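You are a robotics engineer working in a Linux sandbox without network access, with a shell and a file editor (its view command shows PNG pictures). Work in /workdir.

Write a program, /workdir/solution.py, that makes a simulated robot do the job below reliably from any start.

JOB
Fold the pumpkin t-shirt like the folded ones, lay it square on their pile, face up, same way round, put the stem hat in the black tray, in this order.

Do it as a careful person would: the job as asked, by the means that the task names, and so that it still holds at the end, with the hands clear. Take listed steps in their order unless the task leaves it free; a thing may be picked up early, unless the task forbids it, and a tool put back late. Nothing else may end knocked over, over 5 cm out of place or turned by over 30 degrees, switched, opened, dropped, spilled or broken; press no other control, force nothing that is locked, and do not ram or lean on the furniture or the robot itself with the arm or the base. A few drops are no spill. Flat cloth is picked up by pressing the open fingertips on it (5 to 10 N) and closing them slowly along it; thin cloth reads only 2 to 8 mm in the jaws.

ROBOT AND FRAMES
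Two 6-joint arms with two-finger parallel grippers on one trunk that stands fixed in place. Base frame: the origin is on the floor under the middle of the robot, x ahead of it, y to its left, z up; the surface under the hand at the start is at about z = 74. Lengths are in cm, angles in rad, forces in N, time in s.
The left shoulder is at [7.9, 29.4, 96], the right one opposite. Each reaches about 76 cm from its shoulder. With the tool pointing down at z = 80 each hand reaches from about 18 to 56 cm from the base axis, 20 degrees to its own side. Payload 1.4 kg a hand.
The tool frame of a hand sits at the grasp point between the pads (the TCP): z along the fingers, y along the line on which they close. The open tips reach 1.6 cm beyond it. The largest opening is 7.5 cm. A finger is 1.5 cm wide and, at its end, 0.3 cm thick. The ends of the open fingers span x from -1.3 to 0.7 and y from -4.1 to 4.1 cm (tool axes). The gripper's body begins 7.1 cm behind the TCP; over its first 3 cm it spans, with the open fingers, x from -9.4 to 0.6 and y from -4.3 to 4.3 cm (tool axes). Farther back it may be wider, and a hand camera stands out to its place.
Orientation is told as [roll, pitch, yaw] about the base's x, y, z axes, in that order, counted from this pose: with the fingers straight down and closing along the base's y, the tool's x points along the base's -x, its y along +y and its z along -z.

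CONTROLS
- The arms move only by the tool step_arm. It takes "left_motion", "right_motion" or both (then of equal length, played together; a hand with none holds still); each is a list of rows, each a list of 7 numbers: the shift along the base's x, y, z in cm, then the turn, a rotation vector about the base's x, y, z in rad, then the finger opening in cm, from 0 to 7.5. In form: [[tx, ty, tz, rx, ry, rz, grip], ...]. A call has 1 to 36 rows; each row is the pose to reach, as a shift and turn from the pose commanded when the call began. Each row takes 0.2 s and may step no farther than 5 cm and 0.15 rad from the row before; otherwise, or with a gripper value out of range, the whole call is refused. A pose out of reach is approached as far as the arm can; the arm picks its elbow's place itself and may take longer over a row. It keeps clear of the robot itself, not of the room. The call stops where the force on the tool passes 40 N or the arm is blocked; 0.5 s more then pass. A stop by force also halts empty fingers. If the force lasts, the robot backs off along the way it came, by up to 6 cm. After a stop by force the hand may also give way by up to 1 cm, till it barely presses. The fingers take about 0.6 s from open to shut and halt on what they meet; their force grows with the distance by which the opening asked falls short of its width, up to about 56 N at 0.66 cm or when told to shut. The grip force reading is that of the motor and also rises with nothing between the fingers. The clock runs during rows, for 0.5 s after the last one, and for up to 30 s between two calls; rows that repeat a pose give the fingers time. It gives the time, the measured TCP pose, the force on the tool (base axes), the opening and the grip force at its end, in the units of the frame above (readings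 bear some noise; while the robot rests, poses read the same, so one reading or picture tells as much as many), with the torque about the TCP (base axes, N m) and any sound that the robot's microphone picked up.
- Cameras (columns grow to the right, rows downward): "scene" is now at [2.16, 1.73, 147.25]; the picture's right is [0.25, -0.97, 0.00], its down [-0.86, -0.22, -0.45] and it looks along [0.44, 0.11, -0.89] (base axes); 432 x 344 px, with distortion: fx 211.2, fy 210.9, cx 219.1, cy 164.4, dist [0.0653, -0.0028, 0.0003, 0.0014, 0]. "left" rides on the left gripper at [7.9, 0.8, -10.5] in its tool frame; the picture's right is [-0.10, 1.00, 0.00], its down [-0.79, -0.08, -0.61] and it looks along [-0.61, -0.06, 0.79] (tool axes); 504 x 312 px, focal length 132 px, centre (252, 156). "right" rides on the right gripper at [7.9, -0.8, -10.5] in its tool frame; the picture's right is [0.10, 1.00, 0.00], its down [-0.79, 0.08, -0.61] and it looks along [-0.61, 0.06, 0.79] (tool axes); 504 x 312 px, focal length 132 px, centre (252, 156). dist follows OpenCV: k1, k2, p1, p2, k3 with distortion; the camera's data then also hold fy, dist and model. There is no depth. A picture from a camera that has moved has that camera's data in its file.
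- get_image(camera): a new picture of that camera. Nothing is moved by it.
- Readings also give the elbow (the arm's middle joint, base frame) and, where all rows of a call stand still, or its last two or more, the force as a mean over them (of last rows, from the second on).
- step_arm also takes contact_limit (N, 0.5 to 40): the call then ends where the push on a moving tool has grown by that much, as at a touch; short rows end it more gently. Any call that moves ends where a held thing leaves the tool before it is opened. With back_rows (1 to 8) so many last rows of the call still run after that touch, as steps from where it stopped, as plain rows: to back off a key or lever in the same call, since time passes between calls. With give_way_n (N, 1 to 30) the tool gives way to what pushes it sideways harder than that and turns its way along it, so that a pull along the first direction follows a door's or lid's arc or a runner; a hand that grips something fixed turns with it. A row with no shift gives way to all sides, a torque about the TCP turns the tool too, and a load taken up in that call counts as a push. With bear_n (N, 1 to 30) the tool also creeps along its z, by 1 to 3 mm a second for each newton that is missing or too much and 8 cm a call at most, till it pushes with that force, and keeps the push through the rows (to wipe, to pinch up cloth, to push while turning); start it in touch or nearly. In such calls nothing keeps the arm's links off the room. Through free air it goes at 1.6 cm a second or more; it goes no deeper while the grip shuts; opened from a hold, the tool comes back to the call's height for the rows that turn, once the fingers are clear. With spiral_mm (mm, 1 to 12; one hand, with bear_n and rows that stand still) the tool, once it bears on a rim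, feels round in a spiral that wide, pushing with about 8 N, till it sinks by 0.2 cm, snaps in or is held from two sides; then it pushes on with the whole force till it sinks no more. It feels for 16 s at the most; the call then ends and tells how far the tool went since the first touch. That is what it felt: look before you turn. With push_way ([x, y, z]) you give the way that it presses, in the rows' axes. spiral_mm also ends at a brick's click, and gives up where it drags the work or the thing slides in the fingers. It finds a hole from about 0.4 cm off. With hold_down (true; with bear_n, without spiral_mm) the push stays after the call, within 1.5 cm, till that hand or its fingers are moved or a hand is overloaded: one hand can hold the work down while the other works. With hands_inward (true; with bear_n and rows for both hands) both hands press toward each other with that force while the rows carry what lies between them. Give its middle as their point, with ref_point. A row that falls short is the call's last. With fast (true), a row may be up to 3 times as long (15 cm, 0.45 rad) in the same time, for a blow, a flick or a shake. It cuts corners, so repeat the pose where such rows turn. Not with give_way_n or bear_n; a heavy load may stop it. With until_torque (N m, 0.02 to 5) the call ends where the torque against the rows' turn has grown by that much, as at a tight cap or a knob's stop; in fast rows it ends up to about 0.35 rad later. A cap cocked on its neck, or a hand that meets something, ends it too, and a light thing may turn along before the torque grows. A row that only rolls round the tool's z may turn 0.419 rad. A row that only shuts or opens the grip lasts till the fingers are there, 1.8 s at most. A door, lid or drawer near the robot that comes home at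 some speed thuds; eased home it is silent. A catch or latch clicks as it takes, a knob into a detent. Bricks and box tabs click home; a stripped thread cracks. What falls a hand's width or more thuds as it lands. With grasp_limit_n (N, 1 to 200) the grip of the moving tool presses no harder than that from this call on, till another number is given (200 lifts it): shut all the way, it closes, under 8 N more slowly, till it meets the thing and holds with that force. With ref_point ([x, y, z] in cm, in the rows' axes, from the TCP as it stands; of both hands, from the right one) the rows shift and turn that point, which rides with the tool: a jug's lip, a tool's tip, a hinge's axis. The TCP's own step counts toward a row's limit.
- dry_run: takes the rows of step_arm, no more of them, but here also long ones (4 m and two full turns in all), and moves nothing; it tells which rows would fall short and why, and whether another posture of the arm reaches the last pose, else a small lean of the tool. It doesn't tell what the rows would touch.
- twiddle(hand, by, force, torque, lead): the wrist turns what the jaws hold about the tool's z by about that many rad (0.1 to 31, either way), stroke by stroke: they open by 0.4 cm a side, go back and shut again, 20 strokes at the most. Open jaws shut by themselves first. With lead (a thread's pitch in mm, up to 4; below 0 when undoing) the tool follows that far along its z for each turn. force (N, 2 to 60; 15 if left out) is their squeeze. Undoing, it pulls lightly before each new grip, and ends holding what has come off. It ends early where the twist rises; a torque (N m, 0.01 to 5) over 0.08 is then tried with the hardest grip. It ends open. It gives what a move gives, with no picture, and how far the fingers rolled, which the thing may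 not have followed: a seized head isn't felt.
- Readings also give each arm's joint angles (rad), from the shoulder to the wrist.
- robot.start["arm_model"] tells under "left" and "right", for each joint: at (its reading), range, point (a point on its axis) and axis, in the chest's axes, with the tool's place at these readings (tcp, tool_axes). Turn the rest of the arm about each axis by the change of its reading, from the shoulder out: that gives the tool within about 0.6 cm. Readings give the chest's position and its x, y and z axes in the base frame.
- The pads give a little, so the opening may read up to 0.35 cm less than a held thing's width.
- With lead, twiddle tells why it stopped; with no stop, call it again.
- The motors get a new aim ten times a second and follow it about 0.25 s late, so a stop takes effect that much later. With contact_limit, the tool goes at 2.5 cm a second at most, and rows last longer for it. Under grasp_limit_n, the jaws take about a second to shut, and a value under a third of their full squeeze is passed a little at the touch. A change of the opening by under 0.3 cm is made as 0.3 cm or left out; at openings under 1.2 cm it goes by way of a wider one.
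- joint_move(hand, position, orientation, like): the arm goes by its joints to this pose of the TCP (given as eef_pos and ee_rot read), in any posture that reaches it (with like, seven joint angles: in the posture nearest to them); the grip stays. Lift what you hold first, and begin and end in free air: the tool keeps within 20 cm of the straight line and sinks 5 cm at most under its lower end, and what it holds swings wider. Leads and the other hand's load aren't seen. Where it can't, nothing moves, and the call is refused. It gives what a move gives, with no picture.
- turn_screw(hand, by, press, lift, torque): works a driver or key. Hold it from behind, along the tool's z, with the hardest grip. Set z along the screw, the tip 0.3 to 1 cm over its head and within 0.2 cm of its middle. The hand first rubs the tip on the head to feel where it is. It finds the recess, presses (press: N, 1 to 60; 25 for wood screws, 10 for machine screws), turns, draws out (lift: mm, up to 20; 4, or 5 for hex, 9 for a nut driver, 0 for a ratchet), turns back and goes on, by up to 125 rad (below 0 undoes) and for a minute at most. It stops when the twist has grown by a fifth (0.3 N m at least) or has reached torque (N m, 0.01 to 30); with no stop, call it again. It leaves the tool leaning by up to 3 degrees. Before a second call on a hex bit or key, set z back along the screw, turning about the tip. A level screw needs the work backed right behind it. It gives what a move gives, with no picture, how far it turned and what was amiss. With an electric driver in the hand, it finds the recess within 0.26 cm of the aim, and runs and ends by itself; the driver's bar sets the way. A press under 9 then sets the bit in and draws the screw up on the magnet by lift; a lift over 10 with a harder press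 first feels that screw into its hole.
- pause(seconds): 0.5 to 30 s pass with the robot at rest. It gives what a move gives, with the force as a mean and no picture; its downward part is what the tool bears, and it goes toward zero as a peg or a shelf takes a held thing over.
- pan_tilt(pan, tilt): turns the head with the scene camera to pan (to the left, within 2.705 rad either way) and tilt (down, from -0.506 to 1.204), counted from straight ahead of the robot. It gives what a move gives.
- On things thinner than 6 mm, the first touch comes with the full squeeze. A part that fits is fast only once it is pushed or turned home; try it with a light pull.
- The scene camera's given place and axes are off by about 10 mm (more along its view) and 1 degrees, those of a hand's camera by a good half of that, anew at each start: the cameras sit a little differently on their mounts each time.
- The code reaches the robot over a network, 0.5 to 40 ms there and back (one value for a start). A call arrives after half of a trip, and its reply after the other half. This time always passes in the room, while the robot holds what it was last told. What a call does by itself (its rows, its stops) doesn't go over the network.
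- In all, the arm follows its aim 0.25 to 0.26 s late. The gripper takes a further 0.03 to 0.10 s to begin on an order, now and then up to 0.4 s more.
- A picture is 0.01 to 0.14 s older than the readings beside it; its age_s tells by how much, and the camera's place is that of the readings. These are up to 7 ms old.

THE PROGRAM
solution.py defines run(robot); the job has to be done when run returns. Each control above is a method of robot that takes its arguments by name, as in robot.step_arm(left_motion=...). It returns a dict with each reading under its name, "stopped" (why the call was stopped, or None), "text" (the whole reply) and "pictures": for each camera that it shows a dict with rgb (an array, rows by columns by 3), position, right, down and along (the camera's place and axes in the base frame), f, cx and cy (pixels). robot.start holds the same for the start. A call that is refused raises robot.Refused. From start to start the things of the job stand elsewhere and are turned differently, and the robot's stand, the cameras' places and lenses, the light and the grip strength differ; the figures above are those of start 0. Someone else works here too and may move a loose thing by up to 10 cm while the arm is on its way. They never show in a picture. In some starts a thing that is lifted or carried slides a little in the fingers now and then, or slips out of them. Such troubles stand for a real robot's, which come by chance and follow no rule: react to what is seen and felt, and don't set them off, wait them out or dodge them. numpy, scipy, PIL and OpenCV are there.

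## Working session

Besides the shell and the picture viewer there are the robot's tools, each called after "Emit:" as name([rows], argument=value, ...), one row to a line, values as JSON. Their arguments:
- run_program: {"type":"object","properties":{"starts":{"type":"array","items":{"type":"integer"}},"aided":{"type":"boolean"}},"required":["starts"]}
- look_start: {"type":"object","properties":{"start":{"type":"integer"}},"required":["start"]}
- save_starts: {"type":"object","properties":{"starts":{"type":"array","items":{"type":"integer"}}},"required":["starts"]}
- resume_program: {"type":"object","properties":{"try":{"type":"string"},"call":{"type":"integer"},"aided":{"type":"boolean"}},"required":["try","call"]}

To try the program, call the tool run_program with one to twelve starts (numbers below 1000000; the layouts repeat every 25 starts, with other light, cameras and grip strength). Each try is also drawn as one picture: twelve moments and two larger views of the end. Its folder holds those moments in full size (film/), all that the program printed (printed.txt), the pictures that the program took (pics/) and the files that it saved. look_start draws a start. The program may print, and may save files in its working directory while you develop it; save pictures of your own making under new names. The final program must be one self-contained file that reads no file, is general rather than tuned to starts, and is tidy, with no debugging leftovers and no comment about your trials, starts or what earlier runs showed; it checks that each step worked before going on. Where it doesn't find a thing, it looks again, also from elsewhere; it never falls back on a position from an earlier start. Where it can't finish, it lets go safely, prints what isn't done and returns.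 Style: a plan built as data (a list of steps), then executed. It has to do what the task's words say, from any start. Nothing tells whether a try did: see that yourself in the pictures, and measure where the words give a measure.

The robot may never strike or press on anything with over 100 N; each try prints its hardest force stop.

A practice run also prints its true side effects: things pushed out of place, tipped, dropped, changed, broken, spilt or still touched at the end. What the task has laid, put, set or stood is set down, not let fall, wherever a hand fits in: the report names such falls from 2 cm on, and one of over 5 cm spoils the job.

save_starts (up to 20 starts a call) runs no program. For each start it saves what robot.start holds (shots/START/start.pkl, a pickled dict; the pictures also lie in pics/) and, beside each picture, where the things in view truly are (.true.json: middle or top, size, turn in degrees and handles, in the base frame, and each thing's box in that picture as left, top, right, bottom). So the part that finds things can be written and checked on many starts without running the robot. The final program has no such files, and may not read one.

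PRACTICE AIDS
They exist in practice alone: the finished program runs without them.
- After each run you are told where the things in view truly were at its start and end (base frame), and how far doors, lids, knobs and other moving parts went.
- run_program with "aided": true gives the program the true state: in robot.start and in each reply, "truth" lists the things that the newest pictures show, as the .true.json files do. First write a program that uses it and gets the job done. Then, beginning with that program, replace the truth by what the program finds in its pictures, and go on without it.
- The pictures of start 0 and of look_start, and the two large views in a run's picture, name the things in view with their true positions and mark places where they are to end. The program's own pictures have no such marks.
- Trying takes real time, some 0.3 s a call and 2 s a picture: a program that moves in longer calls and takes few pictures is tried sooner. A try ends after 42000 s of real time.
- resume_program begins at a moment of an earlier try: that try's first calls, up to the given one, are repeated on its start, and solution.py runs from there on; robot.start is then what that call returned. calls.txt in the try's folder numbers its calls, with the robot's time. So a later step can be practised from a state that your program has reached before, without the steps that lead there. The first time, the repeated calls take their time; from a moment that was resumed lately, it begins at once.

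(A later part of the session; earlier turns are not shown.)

View /workdir/v/o2.png

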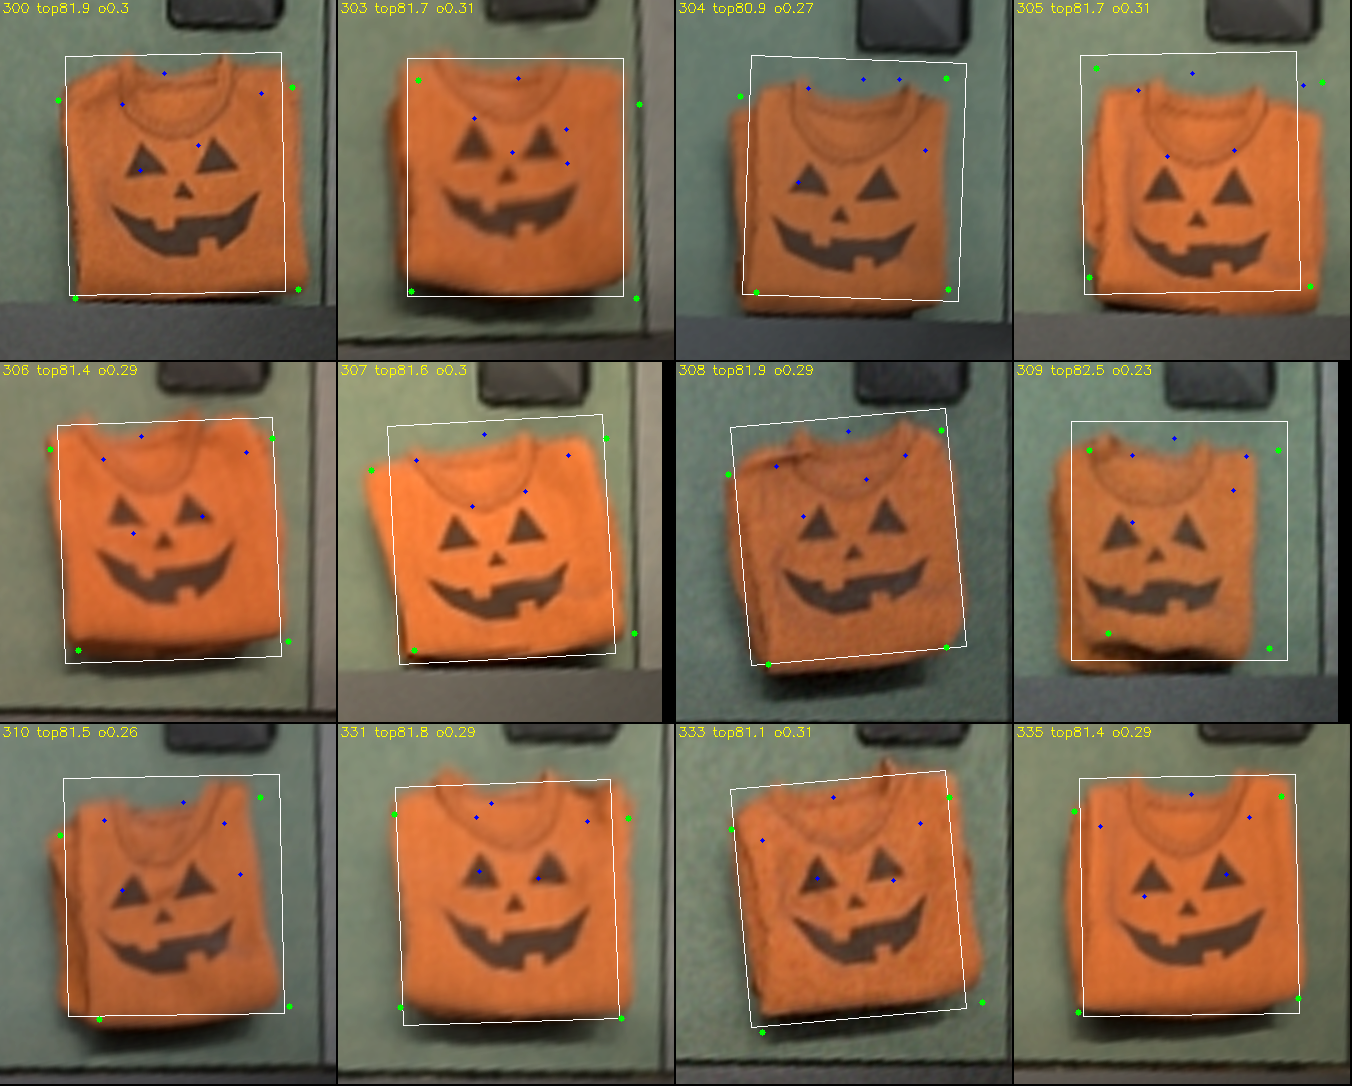

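View /workdir/v/o.png

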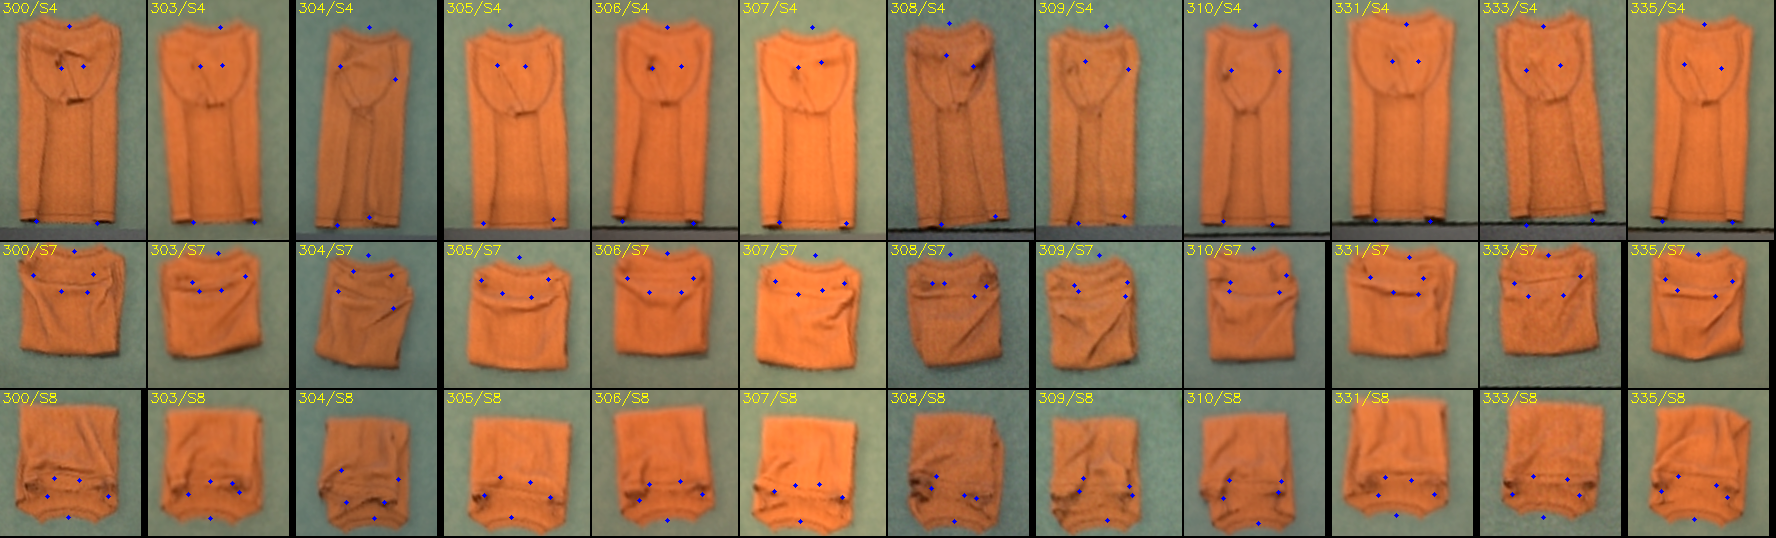

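```bash
cd /workdir/dev; wc -l p1.py p2.py debug.py var.py; cat mk.sh; cat var.py; cat p1.py
```

```text
  641 p1.py
  712 p2.py
   99 debug.py
    4 var.py
 1456 total
#!/bin/bash
cd /workdir/dev
if [ "$1" = final ]; then cat p1.py p2.py > ../solution.py; else cat p1.py p2.py debug.py var.py > ../solution.py; fi
python3 -c "import ast;ast.parse(open('/workdir/solution.py').read())"; wc -l ../solution.py
if START in (306, 308, 310, 300, 309, 304):
    SLEEVE_DEPTH = 3.1; SLEEVE_TRAVEL = {k: (a - 0.2, b - 0.9) for k, (a, b) in SLEEVE_TRAVEL.items()}
if START in (303, 307): GRIP_DEPTHS = (4.6, 8.5, 8.5)
log('  > variant', SLEEVE_DEPTH, GRIP_DEPTHS)
"""Fold the pumpkin t-shirt, lay it on the pile of folded ones, put the stem hat in the tray.

The shirt lies face down with its hem toward the robot. Its sides are folded in by the sleeve tips
and its hem is folded up to the collar. The packet is turned round on the table, taken by its open
end and laid over onto the pile, where it comes to lie face up with the collar away from the robot.

The scene camera tells where things are; the hand cameras guide the last centimetres.
Lengths are in cm and headings in degrees, in the base frame. A hand's pose is that of its tips.
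"""
from collections import namedtuple
from contextlib import suppress
from dataclasses import dataclass, field
from functools import partial

import cv2
import numpy as np
from scipy.optimize import least_squares
from scipy.spatial.transform import Rotation

UP = np.array([0, 0, 1.0])
LEVEL = np.array([1, 1, 0.0])
SIDES = {"left": 1, "right": -1}

# The robot.
SHOULDER = {"left": np.array([6, 30, 96.0]), "right": np.array([6, -30, 96.0])}
UPPER_ARM, FOREARM, WRIST_LINK = 26.4, 25.2, 7.35
POINTING_DOWN = np.diag([-1, 1, -1.0])
TIP = np.array([0, 0, 1.6])                 # from the TCP, in tool axes
WRIST = np.array([-4.24, 0, -18.35])        # from the tips, in tool axes
CAMERA_CORNER = np.array([9.6, 0, -10.8])   # from the tips, in tool axes
SAG = 0.7                                   # how far under its aim a hand comes to rest
PLATE_EDGE, PLATE_TOP = 16.0, 85.5          # the plate on which the arms stand
PAIR_LEAN, PAIR_GAP = 33, 10.6              # what hands side by side need to clear each other
HEAD_VIEWS = [(0.15, 1.05), (0.15, 0.9), (0.45, 1.1), (-0.2, 1.05)]

# The things. The shirt's outline is given as (u from the hem, v from the middle).
TABLE = 74.0
HEM_CORNER, SLEEVE_TIP, NECK_POINT, NAPE = (0, 15.05), (30.6, 23), (39.7, 5.1), (38.5, 0)
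OPEN_SIDE = [HEM_CORNER, (22.7, 15), (22.3, 18.8), SLEEVE_TIP, (35, 16), NECK_POINT]
PILE_OUTLINE = [(-9.9, 8.7), (8.1, 8.7), (9.9, 5.1), (8.7, 0), (9.9, -5.1), (8.1, -8.7), (-9.9, -8.7)]
PILE_HEIGHT, LAID_HEIGHT = 4.1, 7.7
TRAY_SIZE, TRAY_HEIGHT, TRAY_FLOOR = 10.0, 1.8, 0.4
HAT_WIDTH, HAT_BRIM = 4.45, 1.2             # how wide its leaves are, and how high they stand
STEM_GRIP = (0.4, 3.0)                      # how far beyond its axis and how high the tips take the stem
HAT_CARRY = 3.8                             # just enough to clear the tray's rim
HANDOVER = np.array([50, 2, TABLE])         # a free spot that both hands reach


class Trouble(Exception):
    """A step did not go as planned."""


# ---------------------------------------------------------------- geometry

def vec(*values):
    return np.array(values, float)


def unit(v):
    return v / np.linalg.norm(v)


def wrap(deg):
    return (deg + 180) % 360 - 180


def direction(deg):
    return vec(np.cos(np.radians(deg)), np.sin(np.radians(deg)), 0)


def heading(v):
    return np.degrees(np.arctan2(v[1], v[0]))


def at_height(point, z):
    return vec(point[0], point[1], z)


def distance(a, b):
    """Distance along the table."""
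    return np.hypot(a[0] - b[0], a[1] - b[1])


def rotation(rotvec):
    return Rotation.from_rotvec(rotvec).as_matrix()


def blend(first, last, share):
    """The orientation that lies the given share of the way between two others."""
    return rotation(Rotation.from_matrix(last @ first.T).as_rotvec() * share) @ first


def leaned(axes, toward, deg):
    """The tool's axes after its body has leaned over toward a level direction."""
    return rotation(np.cross(UP, toward) * np.radians(deg)) @ axes


def upright(yaw):
    return rotation(UP * np.radians(yaw)) @ POINTING_DOWN


class Frame:
    """A place and heading on the table: u runs along the heading, v to its left."""

    def __init__(self, origin, deg):
        self.origin, self.deg = at_height(origin, TABLE), wrap(deg)
        self.u, self.v = direction(deg), direction(deg + 90)

    def at(self, u, v, z=0.0):
        return self.origin + u * self.u + v * self.v + z * UP

    def local(self, points):
        offset = np.asarray(points)[..., :2] - self.origin[:2]
        return offset @ self.u[:2], offset @ self.v[:2]

    def polygon(self, corners):
        return np.array([self.at(u, v) for u, v in corners])

    def shifted(self, by):
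        return Frame(self.origin + by, self.deg)


# ---------------------------------------------------------------- the arms

def reach(hand, place):
    return distance(place, SHOULDER[hand])


def nearer_hand(place):
    return min(SIDES, key=lambda hand: reach(hand, place))


def table_reading(hand, place):
    """The height at which a hand reads the table: the farther out, the more the arm sags."""
    return TABLE + 0.2 + 0.6 * min(reach(hand, place) / 50, 1.1) ** 4


def posture(hand, tip, axes):
    """Reach to spare (cm), wrist pitch and wrist roll (rad) of an arm with its tool so placed."""
    wrist = tip + axes @ WRIST - SHOULDER[hand]
    out = unit(wrist * LEVEL)
    across = np.cross(UP, out)
    along = axes[:, 2]
    link = unit(along - (along @ across) * across)
    span = vec(wrist @ out - 2, wrist[2]) - WRIST_LINK * vec(link @ out, link[2])
    length = np.linalg.norm(span)
    bend = np.arccos(np.clip((length**2 + FOREARM**2 - UPPER_ARM**2) / (2 * length * FOREARM), -1, 1))
    pitch = np.arctan2(span[1], span[0]) - bend - np.arctan2(link[2], link @ out) - 0.25
    normal = np.cross(across, link)
    roll = np.arctan2(axes[:, 0] @ np.cross(normal, along), axes[:, 0] @ normal)
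    return UPPER_ARM + FOREARM - length, pitch, roll


def reaches(hand, tip, axes, spare=2.5):
    slack, pitch, roll = posture(hand, tip, axes)
    return slack > spare and pitch < 1.3 and abs(roll) < 1.9


def least_lean(hand, tip, yaw, toward=None, spare=3.0):
    """The most upright tool axes that reach a place, leaning toward the shoulder or as told."""
    if toward is None:
        toward = unit((SHOULDER[hand] - tip) * LEVEL)
    for deg in range(60):
        axes = leaned(upright(yaw), toward, deg)
        if reaches(hand, tip, axes, spare):
            return axes
    raise Trouble(f"the {hand} hand does not reach {np.round(tip)}")


def within_joints(hand, tip, axes):
    """The given axes, turned no more than the joints' ranges make necessary."""
    def misses(turn):
        slack, pitch, roll = posture(hand, tip, rotation(turn) @ axes)
        return [*turn, *(30 * np.maximum([(1.8 - slack) / 10, pitch - 1.5, abs(roll) - 1.98], 0))]

    return rotation(least_squares(misses, np.zeros(3)).x) @ axes


def paired(hand, tip, deg, pitch=0.0):
    """Tool axes for work side by side: closing along a heading, leaning apart, pitched forward."""
    side = SIDES[hand]
    for lean in range(PAIR_LEAN, 41):
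        axes = leaned(upright(deg - 90 * side), direction(deg + 90 * side), lean)
        axes = leaned(axes, direction(deg), pitch)
        if posture(hand, tip, axes)[0] > 2.5:
            break
    return axes


class Pose(namedtuple("Pose", "tip axes grip", defaults=(None, None, None))):
    def raised(self, by):
        return self._replace(tip=self.tip + by * UP)

    def finger_tips(self):
        return np.array([self.tip + self.axes @ vec(0.45, side * (self.grip / 2 + 0.15), 0)
                         for side in (-1, 1)])


ASIDE = {"left": Pose(vec(36, 42, 88), leaned(upright(20), direction(153), 11), 3),
         "right": Pose(vec(32, -24, 90), leaned(upright(45), direction(-90), 20), 3)}
PARKED = {"left": Pose(vec(24, 50, 98), leaned(upright(45), direction(-135), 17), 4),
          "right": Pose(vec(24, -45, 98), leaned(upright(-30), direction(140), 16), 4)}


class Arms:
    """Moves the hands along ways of poses. What a pose leaves open stays as it is."""

    def __init__(self, robot):
        self.robot, self.reply = robot, robot.start
        self.aim = {hand: self.pose(hand) for hand in SIDES}

    def pose(self, hand):
        axes = Rotation.from_euler("xyz", self.reply[hand + "_ee_rot"]).as_matrix() @ POINTING_DOWN
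        tip = np.array(self.reply[hand + "_eef_pos"]) + axes @ TIP
        return Pose(tip, axes, float(np.clip(self.reply[hand + "_opening"], 0, 7.5)))

    def lag(self, hand):
        """How far the aim lies beyond the place that the soft arm has got to."""
        return self.aim[hand].tip - self.pose(hand).tip

    def holds(self, hand, least=0.09):
        return self.aim[hand].grip == 0 and self.pose(hand).grip > least

    def move(self, ways, step=4.8, turn=0.145, **options):
        rows = [{hand: self.aim[hand] for hand in ways}]
        for poses in zip(*ways.values()):
            goal = {hand: Pose(*(old if new is None else new for new, old in zip(pose, rows[-1][hand])))
                    for hand, pose in zip(ways, poses)}
            for row in self._divide(rows[-1], self._reachable(goal), step, turn):
                rows += self._divide(rows[-1], self._reachable(row), 4.9, 0.148)
        self.play({hand: [row[hand] for row in rows[1:]] for hand in ways}, **options)

    def play(self, paths, **options):
        """Send rows as they are, in as many calls as it takes."""
        for first in range(0, len(next(iter(paths.values()))), 36):
            part = {hand: path[first:first + 36] for hand, path in paths.items()}
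            motions = {hand + "_motion": [self._row(hand, pose) for pose in path]
                       for hand, path in part.items()}
            self.reply = self.robot.step_arm(**motions, **options)
            stopped = self.reply["stopped"]
            for hand, path in part.items():
                self._note_aim(hand, path[-1], "bear_n" in options)
            if stopped and ("contact_limit" in options or "bear_n" in options):
                return
            if stopped:
                raise Trouble(stopped)
            if "out of reach" in self.reply["text"]:
                return

    def bear(self, paths, force):
        self.play(paths, bear_n=force, push_way=[0, 0, -1])

    def press(self, hands, force):
        """Lower hands till they bear on what is under them."""
        for _ in range(3):
            self.bear({hand: [self.aim[hand]] * 8 for hand in hands}, force)
            hands = [hand for hand in hands if self.reply[hand + "_force"][2] < 2.5]
            if self.reply["stopped"] or not hands:
                return

    def lift(self, shifts):
        """Come off the table from where the hands are; pressing has bent the arms out of their aim."""
        with suppress(Trouble):
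            self.move({hand: [Pose(self.pose(hand).tip + shift + SAG * UP)] * 2
                       for hand, shift in shifts.items()})

    def _note_aim(self, hand, goal, bearing):
        reached = self.pose(hand)
        if self.reply["stopped"] or "out of reach" in self.reply["text"]:
            goal = reached._replace(grip=goal.grip)
        elif bearing:
            give = 0.2 + (reach(hand, goal.tip) / 35) ** 2
            goal = goal._replace(tip=at_height(goal.tip, reached.tip[2] - give))
        self.aim[hand] = goal

    def _row(self, hand, pose):
        start = self.aim[hand]
        shift = (pose.tip - pose.axes @ TIP) - (start.tip - start.axes @ TIP)
        turn = Rotation.from_matrix(pose.axes @ start.axes.T).as_rotvec()
        return [float(x) for x in (*shift, *turn, pose.grip)]

    def apart(self, tips):
        """Aims for one hand or both, moved so far that the hands clear each other."""
        left, right = (tips.get(hand, self.aim[hand].tip) for hand in SIDES)
        lack = max(0, PAIR_GAP - distance(left, right)) * unit((left - right) * LEVEL) / len(tips)
        return {hand: tip + SIDES[hand] * lack for hand, tip in tips.items()}

    def _reachable(self, row):
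        """The row with the hands far enough apart and leaning as their joints need."""
        tips = self.apart({hand: pose.tip for hand, pose in row.items()})
        return {hand: Pose(tips[hand], within_joints(hand, tips[hand], pose.axes), pose.grip)
                for hand, pose in row.items()}

    @staticmethod
    def _divide(first, last, step, turn):
        count = 1
        for hand, a in first.items():
            b = last[hand]
            count = max(count, np.linalg.norm(b.tip - a.tip) / step,
                        np.linalg.norm(b.tip - a.tip - (b.axes - a.axes) @ TIP) / 4.9,
                        Rotation.from_matrix(b.axes @ a.axes.T).magnitude() / turn)
        return [{hand: Pose(a.tip + (last[hand].tip - a.tip) * share,
                            blend(a.axes, last[hand].axes, share),
                            a.grip + (last[hand].grip - a.grip) * share) for hand, a in first.items()}
                for share in np.linspace(0, 1, int(np.ceil(count)) + 1)[1:]]

    def rise(self, hands, z=86.0):
        low = [hand for hand in hands if self.aim[hand].tip[2] < z - 0.5]
        if low:
            self.move({hand: [Pose(at_height(self.aim[hand].tip, z))] for hand in low})

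    def park(self, hands=tuple(SIDES)):
        """Take the hands out of the scene camera's view."""
        away = [hand for hand in hands if not self.parked(hand)]
        if away:
            self.rise(away)
            self.move({hand: [ASIDE[hand], PARKED[hand]] for hand in away})
        for hand in away:
            aim = self.aim[hand]
            self.aim[hand] = aim._replace(tip=at_height(aim.tip, self.pose(hand).tip[2] + SAG))

    def parked(self, hand):
        return distance(self.aim[hand].tip, PARKED[hand].tip) < 3

    def come(self, goals):
        """Bring hands from wherever they are to poses in free air over the table."""
        self.rise(goals, 82.0)
        self.move({hand: [ASIDE[hand] if self.parked(hand) else Pose(), goal]
                   for hand, goal in goals.items()})

    def settle(self, ways, **options):
        """Move so that the hands themselves, not just their aims, get to the poses."""
        self.move({hand: [pose._replace(tip=pose.tip + self.lag(hand)) for pose in way]
                   for hand, way in ways.items()}, **options)

    def arrive(self, hand, pose):
        """Work a hand closely up to a pose against the friction of its joints."""
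        for _ in range(5):
            self.settle({hand: [pose] * 3})
            tip = self.pose(hand).tip
            if distance(tip, pose.tip) < 0.25 and abs(tip[2] - pose.tip[2]) < 0.5:
                return

    def nudge(self, shifts, **options):
        """Move along ways that are given as shifts from where the hands are."""
        self.move({hand: [Pose(self.aim[hand].tip + shift) for shift in way]
                   for hand, way in shifts.items()}, **options)


# ---------------------------------------------------------------- pictures

GRID = 0.25
MAT = np.array([120, 150, 120.0])   # the colour that the mat has once a picture is white-balanced
ORANGE = 0.065                      # the redness halfway between the mat's and the cloth's


def project(picture, points):
    """Columns and rows at which points show."""
    offset = np.asarray(points, float) - picture["position"]
    depth = offset @ picture["along"]
    x, y = (offset @ picture[axis] / np.maximum(depth, 1e-3) for axis in ("right", "down"))
    if "dist" in picture:
        k1, k2, p1, p2, k3 = picture["dist"]
        r = np.minimum(x * x + y * y, 4)
        scale = 1 + k1 * r + k2 * r**2 + k3 * r**3
        x, y = (x * scale + 2 * p1 * x * y + p2 * (r + 2 * x * x),
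                y * scale + p1 * (r + 2 * y * y) + 2 * p2 * x * y)
    return (np.where(depth > 0, picture["cx"] + picture["f"] * x, -9),
            np.where(depth > 0, picture["cy"] + picture.get("fy", picture["f"]) * y, -9))


class TopView:
    """A picture redrawn as a map of the level plane at height z. What it doesn't show is black."""

    def __init__(self, picture, z, centre=(44, 4), half=(32, 52), grid=GRID):
        self.z, self.grid, self.corner = z, grid, vec(*centre[:2]) - half
        counts = np.round(2 * np.ones(2) * half / grid).astype(int) + 1
        x, y = np.meshgrid(*(low + np.arange(n) * grid for low, n in zip(self.corner, counts)))
        self.points = np.stack([x, y, np.full_like(x, z)], -1)
        columns, rows = (np.clip(a, -9, 9999).astype("f4") for a in project(picture, self.points))
        self.rgb = cv2.remap(picture["rgb"].astype("f4"), columns, rows, cv2.INTER_LINEAR)
        self.shown = self.rgb.max(-1) > 3

    def redness(self):
        return (self.rgb[..., 0] - self.rgb[..., 1]) / (self.rgb.sum(-1) + 12)

    def orange(self):
        return self.redness() > ORANGE

    def mat_green(self):
        return self.redness() < -0.05

    def leaf_green(self):
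        red, green, blue = np.moveaxis(self.rgb / MAT, -1, 0)
        return (green > 1.35 * blue + 0.05) & (green > 1.1 * red)

    def darkness(self):
        return np.clip(1 - self.rgb.max(-1) / MAT.max(), 0, 1) * self.shown

    def patches(self, mask, least_area, trim=3):
        """The connected parts of a mask, with their holes filled and thin lines left out."""
        filled = np.zeros(mask.shape, "u1")
        cv2.drawContours(filled, self._contours(mask.astype("u1")), -1, 1, cv2.FILLED)
        filled = cv2.morphologyEx(filled, cv2.MORPH_OPEN, np.ones((trim, trim)))
        found = []
        for contour in self._contours(filled):
            if cv2.contourArea(contour) * self.grid**2 > least_area:
                inside = cv2.drawContours(np.zeros_like(filled), [contour], -1, 1, cv2.FILLED) > 0
                outline = self.points[contour[:, 0, 1], contour[:, 0, 0]]
                core = cv2.erode(inside.astype("u1"), np.ones((9, 9))) > 0
                vivid = self.rgb[..., 0] - self.rgb[..., 1]
                printed = core & (vivid < 0.6 * np.median(vivid[inside]))
                found.append(Patch(self.points[inside], outline, self.points[printed], self.grid))
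        return found

    @staticmethod
    def _contours(mask):
        return cv2.findContours(mask, cv2.RETR_EXTERNAL, cv2.CHAIN_APPROX_NONE)[0]


class Patch:
    """A region of a top view: its points, its outline and the points of the dark print on it."""

    def __init__(self, points, outline, printed, grid):
        self.points, self.outline, self.printed = points, outline, printed
        self.area, self.centre = len(points) * grid**2, points.mean(0)
        self.shows_face = len(printed) * grid**2 > 10
        self.frame = self.length = self.width = self.fill = None

    def boxed(self, deg):
        """Fit the smallest rectangle whose length runs within 40 degrees of a heading."""
        boxes = []
        for angle in deg + np.arange(-40, 40.5, 1.0):
            low, high = np.percentile(Frame(self.centre, angle).local(self.points[::3]), [2, 98], axis=1)
            boxes.append((np.prod(high - low), angle, (low + high) / 2, (high - low) / 0.96))
        _, angle, middle, (self.length, self.width) = min(boxes, key=lambda box: box[0])
        self.frame = Frame(Frame(self.centre, angle).at(*middle), angle)
        self.fill = self.area / (self.length * self.width)
        return self


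def white_balance(picture):
    """The gains that give the mat its usual colour. The mat is the least red part of the table."""
    view = TopView(picture, TABLE, (46, 10), (24, 32), 1.0)
    colours, redness = view.rgb[view.shown], view.redness()[view.shown]
    return MAT / np.median(colours[redness <= np.percentile(redness, 40)], axis=0)


def nearest(patches, point):
    return min(patches, key=lambda patch: distance(patch.centre, point), default=None)


def shirt_outline(folded=(), half_width=9.0):
    """The shirt's outline with the given sides (+1 left, -1 right) folded in."""
    folded_side = [(0, half_width), (37.9, half_width), NECK_POINT]
    left, right = ([(u, side * v) for u, v in (folded_side if side in folded else OPEN_SIDE)]
                   for side in (1, -1))
    return np.array(left + [NAPE] + right[::-1])


def fit_outline(picture, patch, corners, guess):
    """The frame in which an outline fits a patch best, and the share of the patch's edge it meets."""
    eye = picture["position"]
    hidden = eye[0] + (PLATE_EDGE - eye[0]) * (eye[2] - TABLE) / (eye[2] - PLATE_TOP)
    points = patch.outline[patch.outline[:, 0] > hidden + 2.5][::2]
    edges = np.roll(corners, -1, 0) - corners

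    def gaps(x):
        offset = np.stack(Frame(x[:2], x[2]).local(points), 1)[:, None] - corners
        share = np.clip((offset * edges).sum(-1) / (edges**2).sum(-1), 0, 1)
        return np.linalg.norm(offset - share[..., None] * edges, axis=-1).min(1)

    x = vec(*guess.origin[:2], guess.deg)
    for scale in (3.0, 1.3):
        x = least_squares(gaps, x, loss="cauchy", f_scale=scale).x
    return Frame(x[:2], x[2]), np.mean(gaps(x) < 1.5)


def cloth_patches(picture, z):
    view = TopView(picture, TABLE + z)
    return view.patches(view.orange(), 150)


def find_spread_shirt(picture):
    for patch in cloth_patches(picture, 0.3):
        if patch.area > 900:
            guesses = (Frame(patch.centre - 20.5 * direction(deg), deg) for deg in (0, -20, 20))
            frame, share = max((fit_outline(picture, patch, shirt_outline(), guess) for guess in guesses),
                               key=lambda fit: fit[1])
            if share > 0.75:
                return frame, patch
    return None


def width_near_hem(shirt, patch):
    u, _ = shirt.local(patch.points)
    return np.sum((3 < u) & (u < 10)) * GRID**2 / 7


def room_before_hem(picture, shirt):
    """How much bare mat shows between the hem and the table's edge."""
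    view = TopView(picture, TABLE, shirt.origin, 14)
    u, v = shirt.local(view.points)
    return np.sum(view.mat_green() & (-10 < u) & (u < 0) & (abs(v) < 8)) * GRID**2 / 16


def find_pile(picture, near):
    """The folded shirts: a filled rectangle of cloth with the dark face printed on it."""
    boxes = [patch.boxed(0) for patch in cloth_patches(picture, PILE_HEIGHT) if patch.area < 500]
    return nearest([box for box in boxes if 15 < box.width < 23 and 15 < box.length < 25
                    and box.fill > 0.88 and box.shows_face], near)


def match_face(face, seen):
    """The frame of a seen print, given that of the same print elsewhere, and how alike they are."""
    def drawn(points, frame, margin):
        bins = [np.arange(min(along) - margin, max(along) + margin, GRID)
                for along in face.frame.local(face.printed)]
        return cv2.GaussianBlur(np.histogram2d(*frame.local(points), bins)[0].astype("f4"), (0, 0), 2)

    pattern, found = drawn(face.printed, face.frame, 1), []
    for deg in face.frame.deg + np.arange(-40, 41.0):
        frame = Frame(seen.printed.mean(0) + face.frame.origin - face.printed.mean(0), deg)
        score = cv2.matchTemplate(drawn(seen.printed, frame, 7), pattern, cv2.TM_CCORR_NORMED)
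        shift = np.array(np.unravel_index(score.argmax(), score.shape)) * GRID - 6
        found.append((Frame(frame.at(*shift), deg), score.max()))
    return max(found, key=lambda candidate: candidate[1])


def find_tray(picture, near=(48, 0, TABLE), within=(20, 44)):
    """The tray shows as a square black rim with brighter ground all round it."""
    reach = TRAY_SIZE / 2 + 2
    view = TopView(picture, near[2] + TRAY_HEIGHT - 0.3, near, np.add(within, reach))
    darkness, half = view.darkness(), int(reach / GRID)
    inner = np.s_[half:-half, half:-half]
    spots = np.stack(np.meshgrid(*[np.arange(-half - 10, half + 11) * GRID] * 2), -1)
    found = []
    for deg in range(-45, 45, 5):
        out = np.abs(Frame(vec(0, 0), deg).local(spots)).max(0) - TRAY_SIZE / 2
        rim, ground = (-0.9 < out) & (out < 0), (0.8 < out) & (out < 1.8)
        contrast = cv2.filter2D(darkness, -1, rim / rim.sum() - ground / ground.sum())[inner]
        found.append((contrast.max(), Frame(view.points[inner].reshape(-1, 3)[contrast.argmax()], deg)))
    contrast, frame = max(found, key=lambda candidate: candidate[0])
    return frame if contrast > 0.4 else None


def find_hat(picture, near, close=False):
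    """The middle of the hat's foot. From close by, the width of its leaves tells how far off it is."""
    area = {"centre": near, "half": 14, "grid": 0.1} if close else {"grid": 0.2}
    view, eye = TopView(picture, near[2] + HAT_BRIM, **area), picture["position"]
    hats = []
    for patch in view.patches(view.leaf_green(), 4):
        middle, radius = cv2.minEnclosingCircle(patch.outline[:, :2].astype("f4"))
        ray = at_height(middle, view.z) - eye
        width = np.ptp(patch.outline @ unit(np.cross(UP, ray)))
        if 1.5 < radius < 4:
            scale = HAT_WIDTH / width if close and abs(width - HAT_WIDTH) < 0.9 else 1
            hats.append(eye + scale * ray - HAT_BRIM * UP)
    return min(hats, key=lambda hat: distance(hat, near), default=None)


def match(picture, outline, around, levels, size=4.0, search=3.5):
    """The shift that fits a prism of cloth best to a picture, judged near one point, and how well."""
    grid = 0.1
    view = TopView(picture, np.mean(levels), around, size, grid)
    weight = (np.clip((view.redness() - ORANGE) / 0.1, -1, 1) * (view.rgb.max(-1) > 25)).astype("f4")
    margin = int(round(search / grid))
    shape = np.zeros(np.add(weight.shape, 2 * margin), "u1")
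    eye = picture["position"]
    for z in np.linspace(*levels, 4):
        seen = eye[:2] + (outline[:, :2] - eye[:2]) * (eye[2] - view.z) / (eye[2] - z)
        cv2.fillPoly(shape, [np.round(((seen - view.corner) / grid + margin) * 16).astype("i4")],
                     255, cv2.LINE_8, 4)
    score = cv2.matchTemplate(shape.astype("f4") / 127.5 - 1, weight, cv2.TM_CCORR)
    score /= np.abs(weight).sum() + 1
    shift_y, shift_x = (margin - np.indices(score.shape)) * grid
    best = np.argmax(score - 0.025 * (shift_x**2 + shift_y**2) / search**2)
    return vec(shift_x.flat[best], shift_y.flat[best], 0), score.flat[best]


def mount_error(picture, pose):
    """How far a hand camera sits from its given place (tool axes), judged by its own finger tips."""
    tips = pose.finger_tips()
    seen = []
    for column, row in np.stack(project(picture, tips), 1).astype(int):
        window = picture["rgb"][row - 18:row + 20, column - 17:column + 18].max(2).astype("f4")
        window = cv2.resize(window, None, fx=4, fy=4, interpolation=cv2.INTER_CUBIC)
        dark, bright = np.percentile(window[-16:], 8), np.percentile(window[:24], 20)
        labels = cv2.connectedComponents((window < (dark + bright) / 2).astype("u1"))[1]
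        if bright < 1.7 * dark or not labels[-1].any():
            return None
        rows, columns = np.nonzero(labels == np.bincount(labels[-1][labels[-1] > 0]).argmax())
        if rows.min() < 8:
            return None
        seen.append([column - 17.5 + (columns[rows < rows.min() + 6].mean() + 0.5) / 4,
                     row - 18.5 + (rows.min() + 2.5) / 4])

    def misses(error):
        moved = {**picture, "position": picture["position"] + pose.axes @ error}
        return (np.stack(project(moved, tips), 1) - seen).ravel()

    fit = least_squares(misses, np.zeros(3))
    return fit.x if np.abs(fit.fun).max() < 4 else None


class Eyes:
    def __init__(self, robot, arms):
        self.robot, self.arms = robot, arms
        self.head = None
        self.mount = {hand: np.zeros(3) for hand in SIDES}
        self.gains = {}

    def picture(self, camera):
        picture = self.robot.get_image(camera=camera)["pictures"][camera]
        if camera not in self.gains:
            self.gains[camera] = white_balance(picture)
        return {**picture, "rgb": (picture["rgb"] * self.gains[camera]).astype("f4")}

    def find(self, name, finder):
        """Look for a thing with the hands out of the way, from other head poses too if need be."""
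        self.arms.park()
        for view in HEAD_VIEWS:
            if view != self.head:
                self.robot.pan_tilt(pan=view[0], tilt=view[1])
                self.head = view
            found = finder(self.picture("scene"))
            if found is not None:
                return found
        raise Trouble(f"the {name} is not to be seen")

    def from_hand(self, hand):
        """A hand camera's picture, with its mount corrected and the fingers blacked out."""
        picture, pose = self.picture(hand), self.arms.pose(hand)
        picture["position"] = picture["position"] + pose.axes @ self.mount[hand]
        finger = np.array([(x, y, 0.15) for x in (-1.4, 0.8) for y in (-0.25, 0.6)]
                          + [(x, y, -7) for x in (-2.5, 2.5) for y in (-0.3, 4.5)])
        for side in (-1, 1):
            corners = pose.tip + ((finger + vec(0, pose.grip / 2, 0)) * vec(1, side, 1)) @ pose.axes.T
            hull = cv2.convexHull(np.stack(project(picture, corners), 1).astype("i4"))
            cv2.fillConvexPoly(picture["rgb"], hull, (0, 0, 0))
        return picture
```

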